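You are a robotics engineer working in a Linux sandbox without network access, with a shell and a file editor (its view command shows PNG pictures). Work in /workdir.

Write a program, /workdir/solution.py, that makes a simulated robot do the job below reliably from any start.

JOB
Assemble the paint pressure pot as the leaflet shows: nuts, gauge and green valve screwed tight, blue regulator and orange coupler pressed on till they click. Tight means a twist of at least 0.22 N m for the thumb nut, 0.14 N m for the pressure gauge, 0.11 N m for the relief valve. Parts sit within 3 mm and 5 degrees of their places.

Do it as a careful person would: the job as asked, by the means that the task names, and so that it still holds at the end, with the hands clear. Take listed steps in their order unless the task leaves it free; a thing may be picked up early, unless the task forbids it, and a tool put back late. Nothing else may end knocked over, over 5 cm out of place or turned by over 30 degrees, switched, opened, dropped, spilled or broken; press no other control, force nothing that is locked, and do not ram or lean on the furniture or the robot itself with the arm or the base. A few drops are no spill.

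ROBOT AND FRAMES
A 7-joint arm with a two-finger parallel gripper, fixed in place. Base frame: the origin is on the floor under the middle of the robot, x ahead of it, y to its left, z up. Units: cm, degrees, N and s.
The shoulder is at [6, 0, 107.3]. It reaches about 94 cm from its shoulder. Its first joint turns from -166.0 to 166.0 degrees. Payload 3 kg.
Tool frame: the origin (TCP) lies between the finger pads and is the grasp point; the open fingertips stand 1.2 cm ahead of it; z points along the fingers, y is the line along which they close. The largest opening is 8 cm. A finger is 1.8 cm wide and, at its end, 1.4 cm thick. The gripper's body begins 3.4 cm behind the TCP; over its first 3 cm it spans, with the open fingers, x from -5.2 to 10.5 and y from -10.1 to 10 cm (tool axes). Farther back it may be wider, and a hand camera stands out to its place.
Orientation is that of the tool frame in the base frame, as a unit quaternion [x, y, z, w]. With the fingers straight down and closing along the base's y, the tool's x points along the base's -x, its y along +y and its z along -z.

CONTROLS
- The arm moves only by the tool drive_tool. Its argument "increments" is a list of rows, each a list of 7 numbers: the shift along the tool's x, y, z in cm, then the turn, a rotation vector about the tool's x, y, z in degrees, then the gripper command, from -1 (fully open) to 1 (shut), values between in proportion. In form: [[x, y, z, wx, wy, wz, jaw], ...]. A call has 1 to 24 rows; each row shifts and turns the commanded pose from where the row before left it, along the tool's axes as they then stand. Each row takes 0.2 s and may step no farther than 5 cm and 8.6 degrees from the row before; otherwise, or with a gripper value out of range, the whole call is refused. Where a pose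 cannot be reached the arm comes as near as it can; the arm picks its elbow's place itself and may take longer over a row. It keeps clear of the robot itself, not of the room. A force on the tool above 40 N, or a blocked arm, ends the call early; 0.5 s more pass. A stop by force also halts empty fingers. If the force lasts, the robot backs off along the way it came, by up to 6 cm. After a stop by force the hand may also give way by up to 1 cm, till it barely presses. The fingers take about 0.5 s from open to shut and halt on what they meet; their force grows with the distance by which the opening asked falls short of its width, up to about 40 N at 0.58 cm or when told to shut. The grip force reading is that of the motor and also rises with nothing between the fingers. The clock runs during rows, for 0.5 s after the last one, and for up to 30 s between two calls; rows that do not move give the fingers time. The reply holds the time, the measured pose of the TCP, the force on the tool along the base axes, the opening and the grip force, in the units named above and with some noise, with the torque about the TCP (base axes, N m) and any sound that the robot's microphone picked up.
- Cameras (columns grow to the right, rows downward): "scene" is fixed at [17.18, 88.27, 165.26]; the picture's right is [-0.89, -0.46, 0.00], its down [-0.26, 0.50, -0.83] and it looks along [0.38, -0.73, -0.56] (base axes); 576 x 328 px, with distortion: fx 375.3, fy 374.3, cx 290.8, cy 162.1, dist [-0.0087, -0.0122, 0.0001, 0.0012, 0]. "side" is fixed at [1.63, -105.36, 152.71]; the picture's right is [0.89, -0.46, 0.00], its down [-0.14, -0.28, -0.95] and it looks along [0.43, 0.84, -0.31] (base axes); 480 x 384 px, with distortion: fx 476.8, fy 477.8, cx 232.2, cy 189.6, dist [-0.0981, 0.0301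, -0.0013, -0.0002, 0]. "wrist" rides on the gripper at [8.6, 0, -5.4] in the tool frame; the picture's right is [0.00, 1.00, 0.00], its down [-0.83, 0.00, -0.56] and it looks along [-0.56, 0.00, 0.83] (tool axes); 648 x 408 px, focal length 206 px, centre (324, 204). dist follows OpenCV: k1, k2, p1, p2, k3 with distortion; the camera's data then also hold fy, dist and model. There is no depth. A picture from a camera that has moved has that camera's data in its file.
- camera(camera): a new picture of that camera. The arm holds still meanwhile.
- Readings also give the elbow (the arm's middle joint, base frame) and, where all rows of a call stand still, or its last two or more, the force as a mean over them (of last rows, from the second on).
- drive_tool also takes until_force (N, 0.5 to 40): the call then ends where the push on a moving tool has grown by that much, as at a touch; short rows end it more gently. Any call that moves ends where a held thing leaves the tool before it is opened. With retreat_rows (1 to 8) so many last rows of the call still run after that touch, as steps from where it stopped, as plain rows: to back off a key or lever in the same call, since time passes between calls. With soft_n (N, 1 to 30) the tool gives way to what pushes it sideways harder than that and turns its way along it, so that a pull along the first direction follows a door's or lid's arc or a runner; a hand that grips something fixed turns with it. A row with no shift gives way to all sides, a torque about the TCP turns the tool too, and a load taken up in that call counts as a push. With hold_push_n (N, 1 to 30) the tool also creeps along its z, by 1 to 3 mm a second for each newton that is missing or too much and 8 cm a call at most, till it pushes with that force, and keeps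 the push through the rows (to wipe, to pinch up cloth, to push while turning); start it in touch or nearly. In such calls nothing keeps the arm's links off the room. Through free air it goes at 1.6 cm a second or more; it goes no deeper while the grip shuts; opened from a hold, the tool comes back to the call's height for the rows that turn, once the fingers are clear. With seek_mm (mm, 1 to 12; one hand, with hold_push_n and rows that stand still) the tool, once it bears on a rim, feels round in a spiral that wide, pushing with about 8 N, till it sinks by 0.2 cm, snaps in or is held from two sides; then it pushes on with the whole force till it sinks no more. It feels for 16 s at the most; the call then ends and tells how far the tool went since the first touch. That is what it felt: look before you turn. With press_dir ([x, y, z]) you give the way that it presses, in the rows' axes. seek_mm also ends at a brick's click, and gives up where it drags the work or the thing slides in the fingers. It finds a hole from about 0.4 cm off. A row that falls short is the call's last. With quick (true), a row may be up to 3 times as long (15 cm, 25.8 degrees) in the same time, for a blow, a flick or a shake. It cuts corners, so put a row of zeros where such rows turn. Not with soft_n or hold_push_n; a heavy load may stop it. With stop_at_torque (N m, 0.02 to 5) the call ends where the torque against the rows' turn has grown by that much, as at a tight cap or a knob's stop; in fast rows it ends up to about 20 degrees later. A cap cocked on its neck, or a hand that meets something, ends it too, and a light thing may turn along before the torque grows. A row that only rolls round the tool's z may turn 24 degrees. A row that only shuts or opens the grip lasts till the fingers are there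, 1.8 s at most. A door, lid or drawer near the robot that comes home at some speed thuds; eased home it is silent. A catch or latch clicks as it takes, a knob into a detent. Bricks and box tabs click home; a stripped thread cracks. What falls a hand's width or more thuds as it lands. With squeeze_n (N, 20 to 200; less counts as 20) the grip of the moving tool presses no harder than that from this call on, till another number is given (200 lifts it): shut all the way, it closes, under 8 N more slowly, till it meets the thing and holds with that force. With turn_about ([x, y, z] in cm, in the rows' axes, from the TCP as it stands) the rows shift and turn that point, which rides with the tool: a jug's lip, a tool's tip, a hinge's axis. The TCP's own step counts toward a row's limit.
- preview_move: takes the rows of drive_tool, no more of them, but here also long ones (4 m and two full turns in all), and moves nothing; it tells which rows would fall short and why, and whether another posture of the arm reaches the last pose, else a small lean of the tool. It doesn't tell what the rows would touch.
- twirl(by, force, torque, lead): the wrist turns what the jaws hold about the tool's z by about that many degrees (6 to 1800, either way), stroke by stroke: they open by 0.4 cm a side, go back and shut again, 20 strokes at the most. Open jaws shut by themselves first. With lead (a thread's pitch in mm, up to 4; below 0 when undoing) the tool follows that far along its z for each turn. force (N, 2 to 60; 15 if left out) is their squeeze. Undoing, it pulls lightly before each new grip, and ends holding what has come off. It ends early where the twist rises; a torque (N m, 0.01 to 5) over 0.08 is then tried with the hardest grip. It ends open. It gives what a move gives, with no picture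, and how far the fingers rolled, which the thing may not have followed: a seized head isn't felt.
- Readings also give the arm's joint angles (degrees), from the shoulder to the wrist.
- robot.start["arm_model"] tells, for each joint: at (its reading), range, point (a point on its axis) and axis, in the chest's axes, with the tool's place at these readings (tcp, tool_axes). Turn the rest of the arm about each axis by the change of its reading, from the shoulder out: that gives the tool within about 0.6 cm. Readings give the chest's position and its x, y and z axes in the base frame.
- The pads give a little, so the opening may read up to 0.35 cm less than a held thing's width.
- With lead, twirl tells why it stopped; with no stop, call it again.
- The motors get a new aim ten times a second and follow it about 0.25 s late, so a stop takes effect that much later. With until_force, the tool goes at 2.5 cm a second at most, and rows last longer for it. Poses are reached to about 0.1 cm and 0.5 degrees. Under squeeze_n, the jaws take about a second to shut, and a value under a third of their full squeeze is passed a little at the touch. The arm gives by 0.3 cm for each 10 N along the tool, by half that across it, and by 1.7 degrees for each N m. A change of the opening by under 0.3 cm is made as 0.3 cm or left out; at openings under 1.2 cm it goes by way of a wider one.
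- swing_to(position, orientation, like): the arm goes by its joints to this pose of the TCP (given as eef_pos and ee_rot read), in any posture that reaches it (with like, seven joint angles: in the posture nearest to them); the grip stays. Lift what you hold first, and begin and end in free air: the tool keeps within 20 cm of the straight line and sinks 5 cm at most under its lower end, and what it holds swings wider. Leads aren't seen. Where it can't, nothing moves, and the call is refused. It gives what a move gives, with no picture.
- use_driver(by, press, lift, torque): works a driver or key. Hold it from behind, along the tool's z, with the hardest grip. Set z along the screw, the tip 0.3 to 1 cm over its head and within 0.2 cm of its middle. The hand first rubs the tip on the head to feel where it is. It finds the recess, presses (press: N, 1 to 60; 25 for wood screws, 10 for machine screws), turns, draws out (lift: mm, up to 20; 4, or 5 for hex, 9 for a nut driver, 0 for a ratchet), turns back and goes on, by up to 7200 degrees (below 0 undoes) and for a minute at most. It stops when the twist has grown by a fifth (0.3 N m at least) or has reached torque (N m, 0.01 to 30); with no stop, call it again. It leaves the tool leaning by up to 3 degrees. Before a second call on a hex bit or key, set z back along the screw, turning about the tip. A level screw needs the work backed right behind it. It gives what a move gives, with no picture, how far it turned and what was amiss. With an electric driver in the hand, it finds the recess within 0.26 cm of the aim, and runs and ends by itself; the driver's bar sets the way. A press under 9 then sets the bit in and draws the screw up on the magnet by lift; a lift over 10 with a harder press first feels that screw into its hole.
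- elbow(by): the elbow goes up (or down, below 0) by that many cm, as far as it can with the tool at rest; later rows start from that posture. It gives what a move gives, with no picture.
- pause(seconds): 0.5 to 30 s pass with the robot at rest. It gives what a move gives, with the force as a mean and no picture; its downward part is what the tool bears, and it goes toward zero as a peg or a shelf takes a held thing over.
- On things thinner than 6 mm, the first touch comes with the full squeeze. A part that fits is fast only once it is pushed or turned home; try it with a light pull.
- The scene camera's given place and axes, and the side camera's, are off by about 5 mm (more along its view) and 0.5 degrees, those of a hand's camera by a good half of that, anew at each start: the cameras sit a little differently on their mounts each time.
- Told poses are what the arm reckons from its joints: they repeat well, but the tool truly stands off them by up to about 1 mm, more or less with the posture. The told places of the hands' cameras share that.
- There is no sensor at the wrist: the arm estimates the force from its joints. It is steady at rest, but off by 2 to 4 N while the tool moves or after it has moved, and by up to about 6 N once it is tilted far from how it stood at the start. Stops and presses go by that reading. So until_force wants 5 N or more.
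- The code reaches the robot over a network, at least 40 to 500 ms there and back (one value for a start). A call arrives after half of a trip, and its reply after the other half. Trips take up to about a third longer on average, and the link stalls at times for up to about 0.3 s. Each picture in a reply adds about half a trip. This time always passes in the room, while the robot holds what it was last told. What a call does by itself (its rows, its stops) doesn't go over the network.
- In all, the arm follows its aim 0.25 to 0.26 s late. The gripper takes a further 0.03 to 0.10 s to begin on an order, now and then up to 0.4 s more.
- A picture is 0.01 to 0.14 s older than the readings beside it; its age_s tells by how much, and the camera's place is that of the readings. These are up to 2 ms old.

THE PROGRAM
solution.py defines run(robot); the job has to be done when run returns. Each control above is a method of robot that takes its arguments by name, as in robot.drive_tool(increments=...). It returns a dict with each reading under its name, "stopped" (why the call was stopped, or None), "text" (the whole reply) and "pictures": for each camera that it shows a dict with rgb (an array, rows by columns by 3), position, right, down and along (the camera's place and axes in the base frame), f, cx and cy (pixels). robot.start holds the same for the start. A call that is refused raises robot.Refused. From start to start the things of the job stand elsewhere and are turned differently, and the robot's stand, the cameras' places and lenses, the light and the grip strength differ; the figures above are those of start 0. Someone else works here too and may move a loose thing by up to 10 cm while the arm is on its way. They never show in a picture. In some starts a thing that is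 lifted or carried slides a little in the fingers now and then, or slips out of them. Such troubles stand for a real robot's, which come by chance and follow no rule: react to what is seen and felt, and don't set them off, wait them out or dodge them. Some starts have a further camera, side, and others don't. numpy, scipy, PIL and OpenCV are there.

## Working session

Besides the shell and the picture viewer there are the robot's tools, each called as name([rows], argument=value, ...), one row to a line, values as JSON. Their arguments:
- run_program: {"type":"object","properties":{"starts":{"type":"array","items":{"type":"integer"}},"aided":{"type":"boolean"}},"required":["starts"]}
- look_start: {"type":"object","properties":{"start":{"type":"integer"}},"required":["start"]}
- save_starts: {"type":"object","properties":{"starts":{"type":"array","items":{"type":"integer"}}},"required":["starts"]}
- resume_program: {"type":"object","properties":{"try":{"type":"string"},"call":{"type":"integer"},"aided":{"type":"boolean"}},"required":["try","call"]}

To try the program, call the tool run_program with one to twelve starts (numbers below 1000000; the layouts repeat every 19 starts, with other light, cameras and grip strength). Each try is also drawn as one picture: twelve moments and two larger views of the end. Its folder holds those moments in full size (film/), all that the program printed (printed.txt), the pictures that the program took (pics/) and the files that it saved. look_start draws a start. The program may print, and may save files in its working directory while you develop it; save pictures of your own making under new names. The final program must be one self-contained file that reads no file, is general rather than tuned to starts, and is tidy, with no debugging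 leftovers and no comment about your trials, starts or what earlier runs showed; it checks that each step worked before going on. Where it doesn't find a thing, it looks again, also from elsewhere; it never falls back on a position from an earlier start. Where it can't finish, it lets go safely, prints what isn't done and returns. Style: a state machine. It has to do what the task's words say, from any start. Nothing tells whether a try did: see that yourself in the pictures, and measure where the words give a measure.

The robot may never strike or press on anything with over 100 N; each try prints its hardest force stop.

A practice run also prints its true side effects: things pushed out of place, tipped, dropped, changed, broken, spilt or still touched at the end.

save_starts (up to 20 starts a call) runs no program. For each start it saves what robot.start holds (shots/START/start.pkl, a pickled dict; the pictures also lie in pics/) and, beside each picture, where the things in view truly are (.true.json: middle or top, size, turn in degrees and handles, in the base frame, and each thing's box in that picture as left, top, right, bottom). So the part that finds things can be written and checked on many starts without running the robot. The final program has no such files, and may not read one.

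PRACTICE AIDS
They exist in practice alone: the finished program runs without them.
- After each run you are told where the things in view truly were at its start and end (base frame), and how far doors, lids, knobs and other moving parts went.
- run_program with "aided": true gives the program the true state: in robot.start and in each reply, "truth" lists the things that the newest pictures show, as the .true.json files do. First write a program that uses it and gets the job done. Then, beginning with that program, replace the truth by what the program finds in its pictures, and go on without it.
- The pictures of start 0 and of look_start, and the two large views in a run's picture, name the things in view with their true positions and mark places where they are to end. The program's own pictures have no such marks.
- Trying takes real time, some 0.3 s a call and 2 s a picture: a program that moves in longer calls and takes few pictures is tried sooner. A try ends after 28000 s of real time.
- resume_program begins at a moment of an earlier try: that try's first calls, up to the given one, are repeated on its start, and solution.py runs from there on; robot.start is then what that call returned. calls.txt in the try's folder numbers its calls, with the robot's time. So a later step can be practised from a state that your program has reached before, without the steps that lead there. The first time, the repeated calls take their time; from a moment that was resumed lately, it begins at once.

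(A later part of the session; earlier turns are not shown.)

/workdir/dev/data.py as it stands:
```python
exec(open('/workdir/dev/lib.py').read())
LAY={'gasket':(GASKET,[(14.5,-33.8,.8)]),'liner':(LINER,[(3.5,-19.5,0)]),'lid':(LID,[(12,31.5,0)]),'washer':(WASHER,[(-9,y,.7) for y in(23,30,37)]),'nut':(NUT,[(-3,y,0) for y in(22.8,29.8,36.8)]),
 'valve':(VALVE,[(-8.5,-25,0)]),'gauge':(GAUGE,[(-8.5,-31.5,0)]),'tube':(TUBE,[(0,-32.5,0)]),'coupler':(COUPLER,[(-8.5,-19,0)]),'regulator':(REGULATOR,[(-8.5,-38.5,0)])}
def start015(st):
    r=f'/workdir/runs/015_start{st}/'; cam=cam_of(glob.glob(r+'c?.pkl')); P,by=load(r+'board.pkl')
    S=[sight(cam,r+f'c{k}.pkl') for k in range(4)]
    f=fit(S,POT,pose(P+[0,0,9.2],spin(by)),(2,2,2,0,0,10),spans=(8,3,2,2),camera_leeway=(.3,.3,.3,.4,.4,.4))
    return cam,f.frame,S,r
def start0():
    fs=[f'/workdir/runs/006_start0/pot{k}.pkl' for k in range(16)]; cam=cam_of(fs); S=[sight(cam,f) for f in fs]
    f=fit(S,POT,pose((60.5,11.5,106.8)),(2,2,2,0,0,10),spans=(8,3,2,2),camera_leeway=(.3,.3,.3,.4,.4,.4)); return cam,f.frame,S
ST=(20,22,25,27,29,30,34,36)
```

```bash
cd /workdir; cat src/70_machine.py
```

```text
# ---------------------------------------------------------------- the state machine

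class State(Enum):
    FIND_POT = auto()
    CALIBRATE = auto()
    SURVEY = auto()
    CHOOSE = auto()
    SEARCH = auto()
    APPROACH = auto()
    GRASP = auto()
    CARRY = auto()
    REFIND_POT = auto()
    INSERT = auto()
    START_THREAD = auto()
    SCREW = auto()
    TIGHTEN = auto()
    REGRIP = auto()
    RELEASE = auto()
    PRESS = auto()
    VERIFY = auto()
    RETRIEVE = auto()
    SET_DOWN = auto()
    RECOVER = auto()
    FINISH = auto()


class Progress:
    """How far the present step of the leaflet has got."""

    MOST_TRIES = 16

    def __init__(self):
        self.tries = 0          # fresh starts and troubles
        self.misses = 0         # times that the part did not go in
        self.failed = []        # tool poses that did not work
        self.part = None        # the loose part that is to be used
        self.grip = None        # the tool's pose on it
        self.held = None        # its pose in the tool frame, while it is held
        self.askew = False      # it has tipped in the hand
        self.goal = None        # its pose when seated
        self.let_go = None      # the tool's pose and the part's in it, when it was let go on its seat
        self.last_seen = None   # where to begin a search for it
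        self.turned = 0.0       # degrees screwed in
        self.fast = False       # it was felt to be tight or heard to click


class Assembly:
    """Each state is a method of the same name that returns the next state."""

    def __init__(self, robot):
        self.robot, self.arm = robot, Arm(robot)
        self.camera = Camera()
        self.home = self.arm.tool
        self.world = self.plan = None
        self.now = Progress()

    def run(self):
        state = State.FIND_POT
        while state:
            try:
                state = getattr(self, state.name.lower())()
            except (Trouble, self.robot.Refused) as trouble:
                print(f'{state.name}: {trouble}')
                self.now.tries += 1
                state = State.RECOVER if self.now.tries <= Progress.MOST_TRIES else State.FINISH

    # ------------------------------------------------------------ shared by the states

    @property
    def left(self):
        return STEPS[len(self.world.done):] if self.world else STEPS

    @property
    def step(self):
        return self.left[0]

    @property
    def kind(self):
        return self.step.kind

    def in_hand(self):
        """What is held, as a list of bodies."""
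        return [] if self.now.held is None else [(self.kind.shape, self.arm.tool @ self.now.held)]

    def load(self):
        return np.empty((0, 3)) if self.now.held is None else carried(self.now.held, self.kind.shape.skin(2.5))

    def height(self):
        """How far what is held stands over its seat."""
        return (self.arm.tool @ self.now.held)[2, 3] - self.now.goal[2, 3]

    def look(self):
        picture = self.robot.camera(camera='wrist')['pictures']['wrist']
        sight = Sight(self.camera, picture, self.arm.tool, self.arm.gap)
        self.arm.tool = sight.tool
        return sight

    def travel(self, goal):
        self.arm.move(*self.plan.route(goal, self.load()), goal)

    def look_at(self, target, turn=0):
        """A picture of the target, or None if there is no place to take it from."""
        viewpoint = self.plan.viewpoint(target, turn, self.load())
        if viewpoint is None:
            return None
        self.travel(viewpoint)
        return self.look()

    def take_hold(self, squeeze):
        self.arm.shut(squeeze)
        if abs(self.arm.gap - self.kind.width) > 0.35:
            raise Trouble(f'the jaws closed to {self.arm.gap} cm, not on the {self.kind.name}')

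    # ------------------------------------------------------------ getting to know the place

    def find_pot(self):
        arm, height = self.arm, self.home[2, 3]
        sight = self.look()
        for turn in (0, 35, 70, 35, 0, -35, -70, -35):
            found = search_pot(sight, POT, height - np.arange(14, 42, 3))
            if found.support >= 0.6:
                centre = found.frame[:3, 3]
                above = centre + polar(-3, arm.azimuth(centre), max(height - centre[2], 19))
                arm.move(*[arm.drawn_in(downward(above, arm.azimuth(centre), -12))] * 2)
                found = search_pot(self.look(), POT, [centre[2]])
                if found.support >= 0.75:
                    self.world = World(found.frame)
                    self.plan = Planner(arm, self.world)
                    return State.CALIBRATE
            azimuth = arm.azimuth(self.home[:3, 3]) + turn
            arm.move(*[downward(arm.shoulder + polar(42, azimuth, height - arm.shoulder[2]), azimuth)] * 2)
            sight = self.look()
        print('The pot is nowhere to be seen.')
        return State.FINISH

    def calibrate(self):
        """Four views of the pot give its pose, the camera's true seat on the hand and its colour cast."""
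        centre, sights = self.world.pot[:3, 3], []
        azimuth = self.arm.azimuth(centre)
        for out, up, turn, lean in ((-2, 16, 0, -15), (1, 11, -70, 0), (-3, 8, 0, 20), (1, 11, 80, 0)):
            self.travel(self.arm.drawn_in(downward(centre + polar(out, azimuth, up), azimuth + turn, lean)))
            sights.append(self.look())
        self.camera.correction = np.eye(4)
        start = shifted(towards_red(sights, centre + 0.8 * UP), -0.8 * UP)
        found = fit(sights, POT, start, (2, 2, 2, 0, 0, 10), spans=(12, 6, 3, 2, 2),
                    camera_leeway=(0.3, 0.3, 0.3, 0.4, 0.4, 0.4))
        if found.support < 0.8:
            self.camera.correction, self.world = np.eye(4), None
            raise Trouble('the views of the pot do not agree')
        flange = carried(found.frame, [polar(radius, angle) for radius in (6.3, 7, 9) for angle in range(5, 360, 10)])
        steel = np.median(np.vstack([sight.sample(sight.project(flange)[None])[0][sight.shows(flange)] for sight in sights]), 0)
        self.camera.gains = np.clip(FLANGE_COLOUR / steel, 0.7, 1.4).astype(np.float32)
        self.world = World(found.frame)
        self.plan = Planner(self.arm, self.world)
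        return State.SURVEY

    def survey(self):
        """Find the parts on both sides of the pot."""
        world = self.world
        for target in ((0, 29), (0, -29), (12, -32), (-6, -22), (-6, 22), (12, 32)):
            if sight := self.look_at(carried(world.board, (*target, 4))):
                world.update(sight)
                for kind in KINDS.values():
                    world.search(sight, kind, [world.floor + kind.stand.height])
            if not world.missing():
                break
        world.note_stands()
        return State.CHOOSE

    def refind_pot(self):
        """The pot is not where it was: look for it from above."""
        world = self.world
        shape, place = world.landmark()
        top = world.pot @ place
        hang = max(self.load()[:, 2], default=1.2)
        for offset in ((0, 0), (-3, 14), (-3, -14), (-12, 0)):
            above = top[:3, 3] + world.board[:3, :3] @ (*offset, hang + 12)
            self.travel(self.arm.drawn_in(pose(above, self.arm.tool[:3, :3])))
            sight = self.look()
            found = search_pot(sight, shape, [top[2, 3]], self.in_hand())
            if found.support >= LEAST_SUPPORT and abs(found.frame[2, 3] - top[2, 3]) < 1.5:
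                world.pot = shifted(found.frame, (top[2, 3] - found.frame[2, 3]) * UP) @ inverse(place)
                if world.follow_pot(sight, self.in_hand()):
                    return State.CARRY if self.in_hand() else State.REGRIP if self.now.turned else State.VERIFY
        raise Trouble('the pot is out of sight')

    # ------------------------------------------------------------ fetching a part

    def choose(self):
        now = self.now
        now.tries += 1
        if not self.left or now.tries > Progress.MOST_TRIES:
            return State.FINISH
        if self.kind in self.world.missing():
            return State.SEARCH
        parts = [part for part in self.world.loose if part.kind is self.kind]
        now.part = min(parts, key=lambda part: apart(part.frame, self.world.pot) + 10 * part.refusals)
        now.last_seen = now.part.frame[:3, 3]
        return State.APPROACH

    def search(self):
        """Look round the part's last place, then over the pot and all of the board."""
        world, now = self.world, self.now
        last = world.pot[:3, 3] if now.last_seen is None else now.last_seen
        places = [carried(world.board, (x, y, 3)) for x, y in (
            (0, 0), (-10, 0), (-7, 17), (-7, 34), (10, 32), (24, 34), (-7, -17), (-7, -34), (10, -32), (24, -34))]
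        places.sort(key=lambda place: np.linalg.norm(place - last))
        levels = (world.floor, world.pot[2, 3] + 0.7, world.pot[2, 3] + 2.9, world.floor - BENCH_DEPTH)
        for turn, place in [(0, last), (90, last)] + [(turn, place) for turn in (0, 110) for place in places]:
            if sight := self.look_at(np.array([*place[:2], world.floor + 3]), turn):
                world.update(sight)
                world.search(sight, self.kind, levels)
                if self.kind not in world.missing():
                    return State.CHOOSE
        print(f'A {self.kind.name} is nowhere to be seen.')
        return State.FINISH

    def approach(self):
        """Go over the part and see that it is still there."""
        now = self.now
        now.grip = self.plan.grasp(now.part, self.step, now.failed)
        if now.grip is None:
            now.part.refusals += 1
            if sight := self.look_at(now.part.frame[:3, 3] + 3 * UP, 60 * (now.tries % 3)):
                self.world.update(sight)
            raise Trouble(f'there is no room to grip the {self.kind.name}')
        self.arm.jaw = 1 - self.kind.opening / 4
        self.travel(self.arm.drawn_in(shifted(now.grip, (STAND_OFF + 5) * UP)))
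        return State.GRASP if self.keeps_still(1.0) else State.CHOOSE

    def keeps_still(self, limit):
        """Look at the chosen part, and move the grip with it. False if it is gone or the grip no longer suits."""
        now, before = self.now, self.now.part.frame
        self.world.update(self.look())
        if now.part not in self.world.loose or np.abs(now.part.frame - before)[:3, 3].max() > limit:
            return False
        now.grip = now.part.frame @ inverse(before) @ now.grip
        return self.plan.crowding(shifted(now.grip, 0.1 * UP), self.kind.opening, self.world.bodies()) < np.inf

    def grasp(self):
        arm, now, kind = self.arm, self.now, self.kind
        now.failed.append(now.grip)
        self.travel(shifted(now.grip, STAND_OFF * UP))
        if not self.keeps_still(0.8):
            return State.CHOOSE
        if arm.feel(shifted(now.grip, 2.5 * UP), shifted(now.grip, 0.6 * UP)):
            raise Trouble('the fingers met something')
        if arm.feel(now.grip, step=0.15):
            arm.move(shifted(arm.tool, 0.1 * UP))
        self.take_hold(kind.squeeze)
        now.failed.pop()
        now.held = inverse(arm.tool) @ now.part.frame
        now.held[1, 3] = (inverse(now.grip) @ now.part.frame)[1, 3]     # the jaws centre what they close on
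        self.world.loose.remove(now.part)
        arm.rise(lift_of(kind))
        return State.CARRY

    def carry(self):
        """Take the part over its seat, and measure both in one picture."""
        now, world = self.now, self.world
        goal = self.plan.placing(self.step, now.held, now.failed)[1]
        if goal is None:
            return State.SET_DOWN
        turn = inverse(world.seat(self.step)) @ goal
        self.travel(shifted(goal, (self.kind.entry + HOVER) * UP) @ inverse(now.held))
        sight = self.look()
        if not self.measure_held(sight):
            now.askew = True
            raise Trouble(f'the {self.kind.name} does not sit in the hand as it should')
        if not world.follow_pot(sight, self.in_hand()):
            now.tries += 1
            return State.REFIND_POT if now.tries <= Progress.MOST_TRIES else State.FINISH
        now.goal = world.seat(self.step) @ turn
        if self.kind.thread and np.linalg.norm(self.arm.heading(now.goal @ inverse(now.held))[0]) > 12:
            return State.SET_DOWN
        return State.INSERT

    def measure_held(self, sight):
        """Fit the part in the hand, where it may have slid down or turned."""
        kind, frame = self.kind, sight.tool @ self.now.held
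        about = pose(sight.tool[:3, 3], spin(bearing(sight.tool[:3, 1]) - 90))
        if kind.large:
            leeway, spans = (0.3, 0.2, 0.3, 3, 3, 4), (10, 5, 3, 2)
        else:
            leeway, spans = (0.08, 0.1, 0.3, 0.6, 0.4 if kind.stand is BLOCK else 1.5, kind.period / 9), (5, 3, 2)
        changes = [(0.0, pose())] + [(0.04, pose(slide * UP)) for slide in (-0.3, -0.6, -0.9, 0.3)]
        changes += [(0.1, pose(axes=rotation((0, angle, 0)))) for angle in (-12, -6, -3, 3, 6, 12)]
        changes += [(0.06, pose(axes=spin(angle))) for angle in (-12, -6, 6, 12) if kind.large]
        fits = []
        for doubt, change in changes:
            found = fit([sight], kind.shape, about @ change @ inverse(about) @ frame, leeway, (), spans, about)
            fits.append(found._replace(support=found.support - doubt))
        found = best_of(fits)
        if found.support >= 0.4:
            self.now.held = inverse(sight.tool) @ found.frame
        return found.support >= 0.4

    def set_down(self):
        """Put the part on the board, to take it afresh."""
        arm, now, kind = self.arm, self.now, self.kind
        spot = now.part.frame if kind.stand is BLOCK else self.plan.free_spot(kind, now.held)
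        if spot is None:
            raise Trouble(f'there is no free place for the {kind.name}')
        tool = spot @ inverse(now.held)
        self.travel(shifted(tool, lift_of(kind) * UP))
        if not arm.feel(shifted(tool, 1.0 * UP)):
            arm.feel(shifted(tool, -0.3 * UP), step=0.12)
        elif kind.stand is BLOCK:
            arm.seek()
            arm.feel(shifted(arm.tool, (tool[2, 3] - arm.tool[2, 3]) * UP))
        self.world.loose.append(Part(kind, pose((arm.tool @ now.held)[:3, 3], spot[:3, :3])))
        now.held, now.misses, now.askew = None, 0, False
        arm.open(kind.opening)
        arm.rise(STAND_OFF)
        return State.CHOOSE

    # ------------------------------------------------------------ fitting it

    def insert(self):
        arm, now, kind = self.arm, self.now, self.kind
        if kind.keyed:
            now.goal = now.goal @ pose(axes=spin((0, 0.6, -0.6)[now.misses % 3]))
        tool = now.goal @ inverse(now.held)
        now.misses += 1
        for over in (1.1, 0.85, 0.6, 0.35):
            if arm.feel(shifted(tool, (kind.entry + over) * UP)):
                raise Trouble(f'the {kind.name} met something over its seat')
            error = inverse(now.goal) @ arm.tool @ now.held
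            if over < 1 and np.linalg.norm(error[:2, 3]) + kind.keyed * STUD_CIRCLE * abs(error[1, 0]) < 0.05:
                break
        lowest, hanging = self.plan.lowest(self.step, tool), arm.force[2]
        end = lowest - 0.25 * (lowest == kind.rest)
        slack = min(0.3, (kind.entry - kind.rest) / 2)
        self.sink((max(kind.entry - 0.5, end), end + 0.6, end), hanging)
        if self.height() > lowest + slack:
            arm.seek()
            if apart(arm.tool, tool) < 0.7:
                self.sink((end + 0.6, end), hanging)
        if self.height() > lowest + slack + 0.15 or apart(arm.tool, tool) > 0.7:
            now.failed.append(tool)
            raise Trouble(f'the {kind.name} does not go in')
        return State.START_THREAD if kind.thread else State.RELEASE

    def sink(self, heights, hanging):
        """Lower what is held straight down through these heights over its seat, till it bears on something."""
        arm = self.arm
        for height in heights:
            drop = self.height() - height
            if arm.force[2] > hanging + 4:
                return
            if drop > 0.05:
                step, force = (0.4, arm.TOUCH) if drop > 1.6 else (0.1, arm.LIGHT_TOUCH)
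                if arm.feel(shifted(arm.tool, -drop * UP), step=step, force=force):
                    return

    def start_thread(self):
        """Turn the part about its own axis without letting go, and try it with a light pull."""
        arm, now = self.arm, self.now
        axis, start, roll = pose((arm.tool @ now.held)[:3, 3]), arm.tool, arm.roll
        angles = np.arange(0, arm.roll_range[1] - 12 - roll, 8)
        arm.follow([axis @ pose(-(0.08 + self.kind.thread.pitch * angle / 360) * UP, spin(-angle)) @ inverse(axis) @ start
                    for angle in angles], stop_at_torque=0.4)
        turned, before = arm.roll - roll, arm.tool
        arm.feel(shifted(before, 0.6 * UP), step=0.1)
        if arm.tool[2, 3] - before[2, 3] > 0.4:
            raise Trouble('the thread did not take')
        now.turned, now.grip = turned, before
        now.goal = pose((*(before @ now.held)[:2, 3], now.goal[2, 3]))
        now.held = None
        arm.move(before)
        return State.SCREW

    def on_thread(self):
        """The upright tool pose on the part that is being screwed in, with the wrist's roll as it stands."""
        kind = self.kind
        height = kind.grip + max(kind.rest - kind.thread.pitch * self.now.turned / 360, 0)
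        return downward(self.now.goal[:3, 3] + height * UP, self.arm.heading(self.arm.tool)[1])

    def screw(self):
        """Long strokes with a light grip, till about half a turn is left."""
        arm, now, thread = self.arm, self.now, self.kind.thread
        while (left := 360 * thread.turns - 130 - now.turned) > 60:
            arm.open(self.kind.opening)
            arm.turn(-min(thread.stroke, arm.roll - arm.roll_range[0] - 15))
            arm.move(self.on_thread())
            self.take_hold(20)
            roll = arm.roll
            arm.turn(min(left, arm.roll_range[1] - 12 - roll), stop_at_torque=0.35)
            now.turned += arm.roll - roll
            if arm.stopped and arm.roll - roll < 60:
                break
        return State.TIGHTEN

    def tighten(self):
        arm, now, kind = self.arm, self.now, self.kind
        arm.open(kind.opening)
        arm.turn(-kind.thread.stroke / 2 if arm.roll > 0 else 0)
        for _ in range(5):
            arm.move(self.on_thread())
            arm.twirl(240, kind.thread)
            if arm.gap < kind.width - 0.5:
                raise Trouble(f'the {kind.name} is not between the jaws')
            if 'rose to the torque' in (arm.stopped or ''):
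                now.fast = True
                return State.RELEASE
        raise Trouble(f'the {kind.name} does not come tight')

    def regrip(self):
        """After trouble with a part on its thread: see whether it is still there, and go back to it."""
        arm, now = self.arm, self.now
        sight = self.look()
        if not self.world.follow_pot(sight):
            return State.REFIND_POT
        if not self.seated(sight, self.kind.rest + 0.3):
            now.turned = 0
            return State.CHOOSE
        now.goal = self.world.seat(self.step)
        self.travel(shifted(self.on_thread(), STAND_OFF * UP))
        if arm.feel(self.on_thread()):
            raise Trouble('the fingers met something')
        return State.SCREW

    def release(self):
        arm, now = self.arm, self.now
        if now.held is not None:
            now.goal = pose((*(arm.tool @ now.held)[:2, 3], now.goal[2, 3]))
            now.let_go, now.held = (arm.tool, now.held), None
        now.last_seen = now.goal[:3, 3]
        arm.open(self.kind.opening)
        arm.rise(STAND_OFF + 0.5)
        return State.PRESS if self.kind.clicks else State.VERIFY

    def press(self):
        """Push on the part's top with a fingertip, harder each time, till it clicks."""
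        arm, now = self.arm, self.now
        top = now.goal[:3, 3] + (self.kind.shape.height + self.kind.rest) * UP
        touch = downward(top + 1.2 * UP, arm.heading(arm.tool)[1]) @ pose((0, 0.55, 0))
        arm.shut(200)
        arm.move(shifted(touch, 1.0 * UP))
        arm.sounds.clear()
        for force, step in ((24, 0.1), (36, 0.1), (38, 0.25), (38, 0.5)):
            arm.move(shifted(touch, 0.4 * UP))
            arm.follow([shifted(touch, -2.0 * UP)], step, until_force=force)
            depth = touch[2, 3] - arm.tool[2, 3]
            arm.follow([shifted(arm.tool, 1.0 * UP)])
            now.fast = any('snap' in sound or 'click' in sound for sound in arm.sounds)
            if now.fast or depth > 0.8:
                break
        arm.rise(2)
        arm.open(self.kind.opening)
        if not now.fast:
            raise Trouble(f'the {self.kind.name} did not click')
        return State.VERIFY

    def seated(self, sight, highest=0.3):
        """Whether the picture shows the part on its seat, no higher over it than given."""
        kind, seat = self.kind, self.world.seat(self.step)
        lean, turn = 2 * kind.large, min(kind.period / 6, 12)
        fits = []
        for start in kind.turnings(seat):
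            for over, spans in ((0.0, (3, 2)), (0.0, (6, 3, 2)), (highest + 0.6, (6, 3, 2))):
                found = fit([sight], kind.shape, shifted(start, over * UP), (0.2, 0.2, 0.15, lean, lean, turn),
                            self.world.assembly(), spans)
                fits.append(found._replace(support=found.support - 0.1 * bool(over)))
        frame, support, _ = best_of(fits)
        flat = kind.shape.height < 1     # even when cocked, a ring shows much of a seated one's outline
        return (support >= max(0.45, flat * (0.85 - 0.07 * self.now.tries)) and apart(frame, seat) < 0.3 + 0.3 * kind.large
                and frame[2, 3] - seat[2, 3] < highest and tilt(frame) < 2.5)

    def verify(self):
        """Look at the part on its seat, if need be from other sides."""
        world, step = self.world, self.step
        for turn in (None, 40, 150):
            target = np.array([*world.seat(step)[:2, 3], world.pot[2, 3] - 2])
            sight = self.look() if turn is None else self.look_at(target, turn)
            if not sight or not (step.kind.keyed or world.follow_pot(sight, [(step.kind.shape, world.seat(step))])):
                continue
            if self.seated(sight) or (self.now.fast and turn):
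                world.done.append(step)
                world.follow_pot(sight)
                self.now = Progress()
                print(f'Done: {step.title}.')
                return State.CHOOSE
        raise Trouble(f'the {step.kind.name} is not on its seat')

    def retrieve(self):
        """Take the part again where it was let go, as it does not sit right."""
        arm, now = self.arm, self.now
        (tool, held), now.let_go = now.let_go, None
        self.travel(shifted(tool, STAND_OFF * UP))
        if arm.feel(shifted(tool, 0.6 * UP)) or arm.feel(tool, step=0.15):
            arm.move(shifted(arm.tool, 0.1 * UP))
        self.take_hold(self.kind.squeeze)
        now.held = inverse(arm.tool) @ tool @ held
        arm.rise(self.kind.entry + HOVER)
        return State.CARRY

    # ------------------------------------------------------------ trouble, and the end

    def recover(self):
        """Get the hand into free air, and take up the step where it can be taken up."""
        arm, now = self.arm, self.now
        if self.world is None:
            arm.move(arm.drawn_in(shifted(arm.tool, (self.home[2, 3] - arm.tool[2, 3]) * UP)))
            return State.FIND_POT
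        if now.held is not None and arm.gap < self.kind.width / 2:
            now.last_seen, now.held = (arm.tool @ now.held)[:3, 3], None
        if now.held is None:
            arm.open(self.kind.opening)
            arm.rise(STAND_OFF)
            return State.REGRIP if now.turned else State.RETRIEVE if now.let_go else State.CHOOSE
        if now.goal is not None and apart(arm.tool @ now.held, now.goal) < 3:
            if arm.feel(shifted(arm.tool, max(self.kind.entry + HOVER - self.height(), 0.5) * UP), force=arm.SNAG):
                now.held, now.turned = None, 90.0 * bool(self.kind.thread)      # the pot holds it fast
                return State.RECOVER
        return State.SET_DOWN if now.askew or now.misses >= 4 or now.tries % 6 == 0 else State.CARRY

    def finish(self):
        """Let go of whatever is held, clear the hand and report."""
        for action in (self.put_away, self.withdraw):
            try:
                action()
            except (Trouble, self.robot.Refused) as trouble:
                print(f'FINISH: {trouble}')
        print('Not done: ' + '; '.join(step.title for step in self.left) if self.left else 'The pot is assembled.')

    def put_away(self):
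        if self.now.held is not None and self.arm.gap > self.kind.width / 2:
            self.set_down()

    def withdraw(self):
        if self.left:
            self.now.held = None
            self.arm.open(self.kind.opening)
        self.arm.rise(STAND_OFF)
        if self.world:
            self.travel(self.home)


def run(robot):
    Assembly(robot).run()
```

```bash
cd /workdir; ls dev runs; cat dev/lg.sh; cat dev/trace.py; cat dev/build.py; cat dev/lib.py
```

```text
dev:
base.py
build.py
cal0.py
cal015.pkl
colours.pkl
data.py
ed.py
k0.npy
lg.sh
lib.py
m1.py
m2.py
meas.py
mock.py
mockall.sh
mont.py
pk.py
stats.py
t1.py
t2.py
t3.py
t4.py
t5.py
t6.py
t7.py
t8.py
t_cal.py
t_dim.py
t_hand.py
t_liner.py
t_liner2.py
t_search.py
t_survey.py
t_w.py
t_wb.py
trace.py

runs:
002_start1
003_start0
004_start0
005_start0
006_start0
007_start0
008_start0
009_start0
010_start0
011_start0
012_start0
013_start0
014_start0
015_start20
015_start22
015_start25
015_start27
015_start29
015_start30
015_start34
015_start36
016_start0
017_start38
017_start39
017_start40
017_start42
017_start43
017_start45
017_start46
017_start47
018_start0
018_start50
018_start53
018_start60
019_start57
019_start58
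019_start59
019_start61
019_start62
019_start63
019_start64
019_start65
# lg.sh RUN from to : compact log between two call numbers
python3 - "$@" <<'P'
import sys,re,glob
f=glob.glob(f'/workdir/runs/{sys.argv[1]}/log.txt')[0]; a,b=int(sys.argv[2]),int(sys.argv[3]); n=0
for l in open(f):
    l=l.strip(); m=re.match(r'#(\d+)',l)
    if m: n=int(m.group(1))
    if not a<=n<=b or l.endswith('picture'): continue
    l=re.sub(r'stopped in row (\d+): the force on the tool changed.*?tool got',r'TOUCH\1',l); l=re.sub(r' \(after.*','',l)
    l=l.replace('until_force','uf').replace('drive ','').replace('minus true','-T').replace('support','s').replace('squeeze_n','sq').replace(', ',' ')
    l=re.sub(r' r\[[-0. ]*\]','',l); l=re.sub(r' d\[[-0. ]*\]','',l); l=re.sub(r'\s+',' ',l).replace('[ ','[').replace(' ]',']')
    if len(sys.argv)<5: l=re.sub(r' M \[.*?\]','',l)
    l=re.sub(r' t\d+ ',' ',l); l=re.sub(r' j-?\d\.\d\d','',l); l=re.sub(r'(?<![\d])0\.(\d)',r'.\1',l)
    if l.startswith('fit'): l=re.sub(r'\[.*?\] yaw','yaw',l,count=1)
    print(l[:230])
P


# ---------------------------------------------------------------- development tracing (not part of the final program)
import base64, copy, pickle, time, traceback
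RESUME = None
_log = open('log.txt', 'w', buffering=1)
np.set_printoptions(precision=2, suppress=True, linewidth=200)
_print = print
def print(*a):
    _print(*a, file=_log)
    if not str(a[0]).startswith('Done'): _print(_spy.n, ' '.join(map(str, a))[:(70 if 'Traceback' not in str(a) and 'File' not in str(a) else 900)])
def note(*a): _print('      ', *a, file=_log)
def brief(frame): return f'{frame[:3, 3]} yaw {bearing(frame[:3, 0]):.1f} tilt {tilt(frame):.1f}'

class Spy:
    def __init__(s, robot):
        s.r, s.Refused, s.start, s.n, s.t, s.shots, s.truth = robot, robot.Refused, robot.start, 0, 0, [], robot.start.get('truth', [])
    def __getattr__(s, name):
        def call(**kw):
            rep = getattr(s.r, name)(**kw); s.n += 1; s.t = rep.get('t', s.t)
            rows = np.array(kw.pop('increments', [[0] * 7]))
            if name == 'camera':
                s.truth = rep.get('truth', []); note(f'#{s.n} picture')
            else:
                note(f'#{s.n} t{s.t:.0f} {name[:5]} n{len(rows)} d{rows[:, :3].sum(0)} r{rows[:, 3:6].sum(0).round()} j{rows[-1, 6]:.2f}', *[f'{k}={v}' for k, v in kw.items() if k != 'press_dir'],
                     '->', rep['eef_pos'], 'F', rep['contact_force'], 'M', rep['moment'], 'gap', rep['finger_gap'], 'J7', rep['joint angles'][6], rep['stopped'] or '', *[l for l in rep['text'].splitlines() if l.startswith('heard')])
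            return rep
        return call

NAMES = dict(lid='pot lid', gasket='lid gasket', liner='pot liner', regulator='air regulator', gauge='pressure gauge', valve='relief valve', coupler='hose coupler', tube='pickup tube', nut='thumb nut', washer='brass washer')
def against(kind, frame):
    c = carried(frame, kind.shape.middle)
    T = [t for t in _spy.truth if NAMES[kind.name] in t['name']]
    if not T: return ''
    t = min(T, key=lambda t: np.linalg.norm(c - t['centre']))
    return f"| minus true {c - t['centre']} yaw {wrapped(bearing(frame[:3, 0]) - 90 - t['yaw'], kind.period or 360) if kind.period else 0:.1f} true tilt {t['tilt']}"

class Traced(Assembly):
    def look(s):
        sight = super().look()
        sight.number = _spy.n
        _spy.shots.append(dict(n=_spy.n, state=s.at, truth=_spy.truth, gap=s.arm.gap, snap=s.snapshot()))
        return sight
    def snapshot(s, pairs=False):
        w = s.world
        return dict(offset=s.camera.offset, pairs=s.camera.pairs[:40] if pairs else None, mount=s.camera.mount, correction=s.camera.correction, gains=s.camera.gains, home=s.home, jaw=s.arm.jaw, n=_spy.n,
                    start={k: _spy.start[k] for k in ('arm_model', 'chest position')},
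                    pot=w and w.pot, board=w and w.board, done=w and len(w.done), held=s.now.held, goal=s.now.goal,
                    furniture=w and [(b.middle - b.half, b.middle + b.half, f) for b, f in w.furniture], loose=w and [(p.kind.name, p.frame, 1) for p in w.loose])
    def measure_held(s, sight):
        before = s.now.held; ok = super().measure_held(sight)
        note('held', ok, 'change', (sight.tool @ s.now.held)[:3, 3] - (sight.tool @ before)[:3, 3], rotation_vector(before[:3, :3].T @ s.now.held[:3, :3]), brief(sight.tool @ s.now.held), against(s.kind, sight.tool @ s.now.held))
        return ok
    def keeps_still(s, limit):
        ok = super().keeps_still(limit)
        note('part', ok, brief(s.now.part.frame), against(s.kind, s.now.part.frame))
        return ok
    def seated(s, sight, *a):
        f = super().seated(sight, *a)
        note('seated', f, 'seat', against(s.kind, s.world.seat(s.step)))
        return f

def _traced(name):
    def state(s):
        s.at = name
        if name == 'choose' and not s.now.tries:
            _points[_spy.n] = s.snapshot(True); pickle.dump(_points, open('points.pkl', 'wb')); pickle.dump(_spy.shots, open('shots.pkl', 'wb'))
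        _print(f'== {name} {s.left[0].title if s.left else ""} (after #{_spy.n}, t {_spy.t:.0f}, cpu {time.process_time():.0f})', file=_log)
        return getattr(Assembly, name)(s)
    return state
for _state in State: setattr(Traced, _state.name.lower(), _traced(_state.name.lower()))
_fit = fit
def fit(sights, shape, frame, *a, **kw):
    found = _fit(sights, shape, frame, *a, **kw)
    caller = traceback.extract_stack(limit=4)
    if {f.name for f in caller} & {'follow_pot', 'seated', 'calibrate'}:
        note('fit', [k for k, v in globals().items() if v is shape][0], brief(found.frame), 'moved', found.frame[:3, 3] - frame[:3, 3], f'support {found.support:.2f} count {found.count}')
    return found
_points = {}

def run(robot):
    global _spy
    _spy = Spy(robot)
    if RESUME:
        d = pickle.loads(base64.b64decode(RESUME)); _spy.n = d['n']
        _spy.start = dict(_spy.drive_tool(increments=[[0] * 6 + [d['jaw']]]), **d['start'])
    job = Traced(_spy)
    if RESUME:
        job.camera.mount, job.camera.correction, job.camera.gains, job.home, job.arm.jaw = d['mount'], d['correction'], d['gains'], d['home'], d['jaw']
        job.camera.pairs, job.camera.offset = d['pairs'], d['offset']
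        w = job.world = World(d['pot']); job.plan = Planner(job.arm, w); w.board = d['board']; w.done = STEPS[:d['done']]
        w.furniture = [(Box(a, b), f) for a, b, f in d['furniture']]; w.loose = [Part(KINDS[n], f) for n, f, su in d['loose']]
        job.find_pot = lambda: State.CHOOSE
    try:
        job.run()
    except Exception:
        print(traceback.format_exc()[-900:])
    pickle.dump(_spy.shots, open('shots.pkl', 'wb'))
    _print('calls', _spy.n, 't', round(_spy.t), 'cpu', round(time.process_time()))
"""build.py [final | dev | resume RUN CALL]"""
import sys,glob,pickle,base64
src=''.join(open(f).read() for f in sorted(glob.glob('/workdir/src/[0-8]*.py')))
if sys.argv[1]!='final':
    t=open('/workdir/dev/trace.py').read()
    if sys.argv[1]=='resume':
        P=pickle.load(open(f'/workdir/runs/{sys.argv[2]}/points.pkl','rb')); print({k:v['done'] for k,v in P.items()})
        t=t.replace('RESUME = None','RESUME = %r'%base64.b64encode(pickle.dumps(P[int(sys.argv[3])])))
    src+=t
else: src=src.rstrip()+'\n'
open('/workdir/solution.py','w').write(src); compile(src,'s','exec'); print(len(src.splitlines()),'lines')
import glob,pickle,sys,time,os
for _f in sorted(glob.glob('/workdir/src/[0-8]*.py')): exec(compile(open(_f).read(),_f,'exec'))
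np.set_printoptions(precision=3,suppress=True,linewidth=170)
def load(f): return pickle.load(open(f,'rb'))
def told_of(pic): return pose(pic['position'],Rotation.from_matrix(np.array([pic['right'],pic['down'],pic['along']],float).T).as_matrix())
def frozen(c): c.learn=lambda *a:None; return c
def cam_of(files):
    c=Camera()
    for f in files:
        d=load(f); c.learn(pose(*d['pose'][:2]),told_of(d['pictures']['wrist']))
    return frozen(c)
def sight(cam,f):
    d=load(f); s=Sight(cam,d['pictures']['wrist'],None,d['pose'][2]); s.truth=d.get('truth',[]); s.name=f; s.raw=d['pictures']['wrist']['rgb']; return s
def overlay(s,items,crop=None,k=3,mask=False,size=None):
    pts=np.vstack([s.project(carried(fr,sh.skin())) for sh,fr,_ in items]) if crop is None else None
    if crop is None:
        lo=np.clip(pts.min(0)-12,0,s.size-20); hi=np.clip(pts.max(0)+12,lo+20,s.size); crop=(*lo.astype(int),*hi.astype(int))
    l,t,r,b=crop
    if size: k=size/max(r-l,b-t)
    im=cv2.resize(np.ascontiguousarray(s.raw[t:b,l:r,::-1]),None,fx=k,fy=k,interpolation=cv2.INTER_CUBIC)
    P=lambda u:tuple(int(v) for v in ((u-(l,t)+0.5)*k).round())
    for sh,fr,oth in items:
        e=s.edges(sh,fr,oth,2); u=s.project(e.points); err=np.abs(((u-e.pixels)*e.normals).sum(1))
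        for a,w,x in zip(u,e.weights,err): cv2.circle(im,P(a),1,(0,255,0) if w>0.2 and x<1.3 else (255,0,255),-1)
    if mask:
        m=s.fingers.copy(); m[int(s.last_row):]=1
        for c in cv2.findContours(m,cv2.RETR_LIST,cv2.CHAIN_APPROX_SIMPLE)[0]: cv2.polylines(im,[np.array([P(p[0]) for p in c])],True,(0,255,255))
    return np.ascontiguousarray(im[::-1,::-1])
def grid(ims,cols,out,labels=None):
    H=max(i.shape[0] for i in ims); W=max(i.shape[1] for i in ims); M=np.zeros((H*((len(ims)+cols-1)//cols),W*cols,3),np.uint8)
    for n,i in enumerate(ims):
        y,x=n//cols*H,n%cols*W; M[y:y+i.shape[0],x:x+i.shape[1]]=i
        if labels: cv2.putText(M,labels[n],(x+2,y+12),0,0.42,(0,255,255))
    cv2.imwrite('/workdir/v/'+out,M)
import json
NAMES = dict(lid='pot lid', gasket='lid gasket', liner='pot liner', regulator='air regulator', gauge='pressure gauge', valve='relief valve', coupler='hose coupler', tube='pickup tube', nut='thumb nut', washer='brass washer')
def pic_of(png):
    j=json.load(open(png[:-3]+'json')); j['rgb']=np.ascontiguousarray(cv2.imread(png)[...,::-1]); return j
def shots(run):
    """dict call number -> Sight with .truth .state .snap .world"""
    run=glob.glob(f'/workdir/runs/{run}')[0]; S=load(run+'/shots.pkl'); P=[p for p in sorted(glob.glob(run+'/pics/*_wrist.png'),key=lambda p:int(os.path.basename(p).split('_')[0])) if not os.path.basename(p).startswith('000')]; out={}
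    for d,p in zip(S,P[len(P)-len(S):]):
        pic=pic_of(p); n=d['snap']; cam=frozen(Camera()); cam.offset=n.get('offset',np.zeros(3)); cam.mount,cam.correction,cam.gains=n['mount'],n['correction'],n['gains']
        s=Sight(cam,pic,None,d['gap']); s.truth,s.state,s.snap,s.raw,s.n,s.world=d['truth'],d['state'],n,pic['rgb'],d['n'],None
        if n['pot'] is not None:
            w=s.world=World(n['pot']); w.board=n['board']; w.done=STEPS[:n['done']]; w.furniture=[(Box(a,b),f) for a,b,f in n['furniture']]; w.loose=[Part(KINDS[k],f) for k,f,su in n['loose']]
            s.step=STEPS[min(n['done'],13)]
        out[d['n']]=s
    return out
def true_of(s,kind,near):
    T=[t for t in s.truth if NAMES[kind.name] in t['name']]
    return min(T,key=lambda t:np.linalg.norm(np.subtract(t['centre'],near))) if T else None
```

```bash
cd /workdir; grep -l "left the" runs/*/log.txt runs/*/printed.txt runs/*/calls.txt 2>/dev/null; for d in runs/019*; do echo $d; cat $d/printed.txt | grep -v "^Done" | head -12; done; cat dev/mock.py | head -220
```

```text
runs/019_start63/log.txt
runs/017_start39/printed.txt
runs/017_start42/printed.txt
runs/017_start46/printed.txt
runs/019_start63/printed.txt
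runs/019_start57
470 The pot is assembled.
calls 470 t 1007 cpu 29
runs/019_start58
469 The pot is assembled.
calls 469 t 897 cpu 28
runs/019_start59
487 The pot is assembled.
calls 487 t 1002 cpu 32
runs/019_start61
204 START_THREAD: the thread did not take
216 START_THREAD: the thread did not take
495 The pot is assembled.
calls 495 t 972 cpu 31
runs/019_start62
67 INSERT: the lid does not go in
416 CARRY: the tube does not sit in the hand as it should
463 A tube is nowhere to be seen.
467 Not done: pickup tube through the lid; orange coupler clicked on; blue
calls 467 t 972 cpu 40
runs/019_start63
411 CARRY: stopped in row 9: the held thing left the tool; the commanded p
451 A tube is nowhere to be seen.
455 Not done: pickup tube through the lid; orange coupler clicked on; blue
calls 455 t 892 cpu 33
runs/019_start64
470 The pot is assembled.
calls 470 t 938 cpu 28
runs/019_start65
488 The pot is assembled.
calls 488 t 1020 cpu 37
"""Kinematic stand-in for checking logic and planning offline: python3 dev/mock.py layout [seed]"""
exec(open('/workdir/dev/data.py').read())
import json,copy
RGB=np.array([(150,50,42),(190,100,40),(175,135,45),(60,150,80),(45,75,150),(40,40,42),(153,142,135),(205,205,205),(45,45,45),(110,108,105),(150,140,133)],np.float32)
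class Mock:
    class Refused(Exception): pass
    def __init__(s,st,seed=0):
        d=load(f'/workdir/shots/{st}/start.pkl'); s.rng=np.random.default_rng(seed); s.seed=seed
        T=json.load(open(f'/workdir/shots/{st}/pics/000_wrist.true.json'))['things']+json.load(open(f'/workdir/shots/{st}/pics/000_scene.true.json'))['things']
        t=[t for t in T if 'pot lid' in t['name'] or 'liner' in t['name']][0]; B=spin(t['yaw']+90)
        c=np.array(t['centre'])-B@((12,31.5,0) if 'lid' in t['name'] else (3.5,-19.5,0))
        s.w=World(pose((*c[:2],106.8),B)); s.w.loose=[Part(KINDS[n],s.w.board@pose(p)) for n,(sh,P) in LAY.items() for p in P]; s.w.note_stands()
        s.tool=pose(d['eef_pos'],Rotation.from_quat(d['ee_rot']).as_matrix()); s.mount=inverse(s.tool)@told_of(d['pictures']['wrist'])
        s.gap=8.;s.t=0;s.calls=0;s.pics=0;s.held=None;s.turned={};s.snapped=set();s.start=d;s.arm=Arm(s);s.j7=s.arm.roll_at(s.tool);s.worst={};s.moves=2 if seed else 0;s.drops=2 if seed else 0
        s.start=dict(d,**s.reply()); s.start['pictures']=s.camera('wrist')['pictures']
    def reply(s,stopped=None,text=''):
        s.calls+=1;s.t+=0.8
        return {'eef_pos':s.tool[:3,3].round(2).tolist(),'ee_rot':Rotation.from_matrix(s.tool[:3,:3]).as_quat().round(4).tolist(),'finger_gap':s.gap,'contact_force':[0,0,0],'moment':[0,0,0],'joint angles':[0]*6+[s.j7],'stopped':stopped,'text':text,'t':s.t}
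    def camera(s,camera):
        s.pics+=1;s.t+=0.6
        C=s.tool@s.mount; pic=dict(position=C[:3,3],right=C[:3,0],down=C[:3,1],along=C[:3,2],f=206.2,cx=324.,cy=204.,rgb=np.zeros((408,648,3),np.uint8))
        S=Sight(Camera(),pic,s.tool,s.gap); px=np.stack(np.meshgrid(np.arange(648),np.arange(408)),-1).reshape(-1,2).astype(float)
        dep,col=S.scan(s.w.bodies(),px); im=RGB[col]; L=[(p.kind.shape,p.frame) for p in s.w.loose if p.kind.name=='liner']; im[(col==SHADE)&(S.scan(L,px)[0]==dep)]=140; im[np.isinf(dep)]=(126,103,79); im=im.reshape(408,648,3); im[int(S.last_row)+10:]=200
        pic['rgb']=(cv2.GaussianBlur(im,(0,0),.6)+s.rng.normal(0,1.5,im.shape)).clip(0,255).astype(np.uint8); return {'pictures':{'wrist':pic}}
    def seat_of(s,p):
        L=[st for st in STEPS if st.kind is p.kind and apart(s.w.seat(st),p.frame)<1.5]
        return s.w.seat(L[0]) if L else None
    def bottom(s,p):
        seat=s.seat_of(p);k=p.kind
        if seat is None:
            return s.w.floor+(k.stand.height if any(apart(s.w.board@pose(q),p.frame)<0.6 for q in LAY[k.name][1]) else 0)
        if apart(seat,p.frame)>0.15 and p.frame[2,3]>seat[2,3]+k.entry-0.2: return seat[2,3]+k.entry
        return seat[2,3]+(max(k.rest-k.thread.pitch*s.turned.get(p,0)/360,0) if k.thread else 0 if p in s.snapped else k.rest)
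    def let_go(s):
        p=s.held[0]; p.frame=levelled(p.frame); p.frame[2,3]=s.bottom(p); s.held=None
    def drive_tool(s,increments,until_force=None,seek_mm=None,**kw):
        assert 1<=len(increments)<=24; text=''
        if seek_mm and s.held:
            p=s.held[0];seat=s.seat_of(p);d=seat[:3,3]-p.frame[:3,3];print('   [seek]',d.round(2));d[2]=-.2;s.tool=shifted(s.tool,d);p.frame=s.tool@s.held[1];s.t+=6;return s.reply('it sank')
        for r in increments:
            sh,tu=np.linalg.norm(r[:3]),np.linalg.norm(r[3:6]); pure=not any(r[:5])
            if sh>5 or tu>(24.001 if pure else 8.6) or abs(r[6])>1: raise s.Refused(f'row {r}')
            new=s.tool@pose(r[:3],rotation(r[3:6])); s.t+=max(.2,sh/2.5 if until_force else 0)
            if s.arm.overreach(new)>1.3: print('   [SHORT]',new[:3,3]); return s.reply('fell short')
            j7=s.j7+wrapped(s.arm.roll_at(new)-s.j7)
            if not -209<j7<119: print('   [J7]',j7); return s.reply('fell short')
            if r[6]<1:
                if s.held: s.let_go()
                s.gap=4*(1-r[6])
            elif not s.held and s.gap>0:
                s.t+=.8;s.gap=0
                for p in s.w.loose:
                    l=carried(inverse(p.frame),s.tool[:3,3])
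                    if abs(np.hypot(*l[:2])-p.kind.wall)<.7 and abs(l[2]-p.kind.grip)<.8: s.held=(p,inverse(s.tool)@p.frame);s.gap=p.kind.width
            stop=None
            if s.held:
                p=s.held[0];old=p.frame;p.frame=new@s.held[1];b=s.bottom(p);seat=s.seat_of(p)
                if p.kind.thread and seat is not None and p.frame[2,3]<seat[2,3]+p.kind.rest+.1 and abs(j7-s.j7)>2 or p in s.turned:
                    if abs(j7-s.j7)>2: s.turned[p]=s.turned.get(p,0)+j7-s.j7
                    if p in s.turned and until_force and p.frame[2,3]>b+.15: stop='force'
                elif p.frame[2,3]<b-.02:
                    if until_force: stop='force'
                    elif p.frame[2,3]<b-.1: print('   [RAM]',p.kind.name,p.frame[2,3]-b)
                    new=shifted(new,(b-p.frame[2,3])*UP);p.frame=new@s.held[1]
                if stop and p in s.turned: p.frame=old;new=s.tool
                if s.drops and sh>2 and seat is None and p.kind.name!='tube' and s.rng.random()<.02 and s.w.clearance(carried(pose((*p.frame[:2,3],s.w.floor+1)),p.kind.shape.skin()),s.w.bodies(p)).min()>.9:
                    print('   [drop]',p.kind.name);s.drops-=1;s.let_go();s.gap=0;s.tool=new;s.j7=j7;return s.reply('the held thing left the tool')
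            elif s.gap==0:
                for p in s.w.loose:
                    top=p.frame[2,3]+p.kind.shape.height+1.2
                    if p.kind.clicks and apart(p.frame,new)<1 and new[2,3]<top:
                        new[2,3]=top;stop='force'
                        if p not in s.snapped and until_force>25: s.snapped.add(p);text='heard: snap';p.frame[2,3]-=.1
            elif s.moves and sh>2:
                for p in s.w.loose:
                    if p.kind.stand.height==0 and p.kind.name!='tube' and s.seat_of(p) is None and apart(p.frame,new)<6 and s.rng.random()<.03:
                        f=shifted(p.frame,polar(s.rng.uniform(5,10),s.rng.uniform(0,360)))
                        if s.w.on_board(f[:3,3],p.kind.shape.extent) and s.w.clearance(carried(shifted(f,UP),p.kind.shape.skin()),s.w.bodies(p)).min()>.95: p.frame=f;s.moves-=1;print('   [moved]',p.kind.name)
            s.tool=new;s.j7=j7
            grip=s.held[0] if s.held else None
            c=s.w.clearance(carried(new,np.vstack([HAND_BODY,finger_points(s.gap,1),finger_points(s.gap,-1)])),s.w.bodies(grip)).min()
            if c<0.03 and s.gap>0 or sh>1 and c<0.8: print('   [NEAR]',round(c,2),new[:3,3].round(1),round(sh,1),round(s.gap,1))
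            if grip and sh>1:
                c=s.w.clearance(carried(grip.frame,grip.kind.shape.skin()),s.w.bodies(grip)).min()
                if c<0.6: print('   [LOAD NEAR]',grip.kind.name,round(c,2))
            if stop: return s.reply(stop,text)
        return s.reply(None,text)
    def twirl(s,by,force,torque,lead):
        p=min(s.turned,key=lambda p:apart(p.frame,s.tool)); need=360*p.kind.thread.turns-s.turned[p]; s.turned[p]+=min(by,need); s.t+=20; p.frame[2,3]=s.bottom(p); s.gap=p.kind.width+1.6
        return s.reply('the twist at the wrist rose to the torque asked for' if need<by else None)
if __name__=='__main__':
    for st in sys.argv[1].split(','):
        T=time.time(); m=Mock(int(st),int(sys.argv[2]) if len(sys.argv)>2 else 0); print('== layout',st)
        import builtins
        _p=builtins.print
        def print(*a):
            if not str(a[0]).startswith('Done'): _p(*a)
        run(m); print('sim',round(m.t),'calls',m.calls,'pics',m.pics,'real',round(time.time()-T),'off',[(p.kind.name,(p.frame[:3,3]-m.seat_of(p)[:3,3]).round(2)) for p in m.w.loose if m.seat_of(p) is not None and np.linalg.norm(p.frame[:3,3]-m.seat_of(p)[:3,3])>.13])
```

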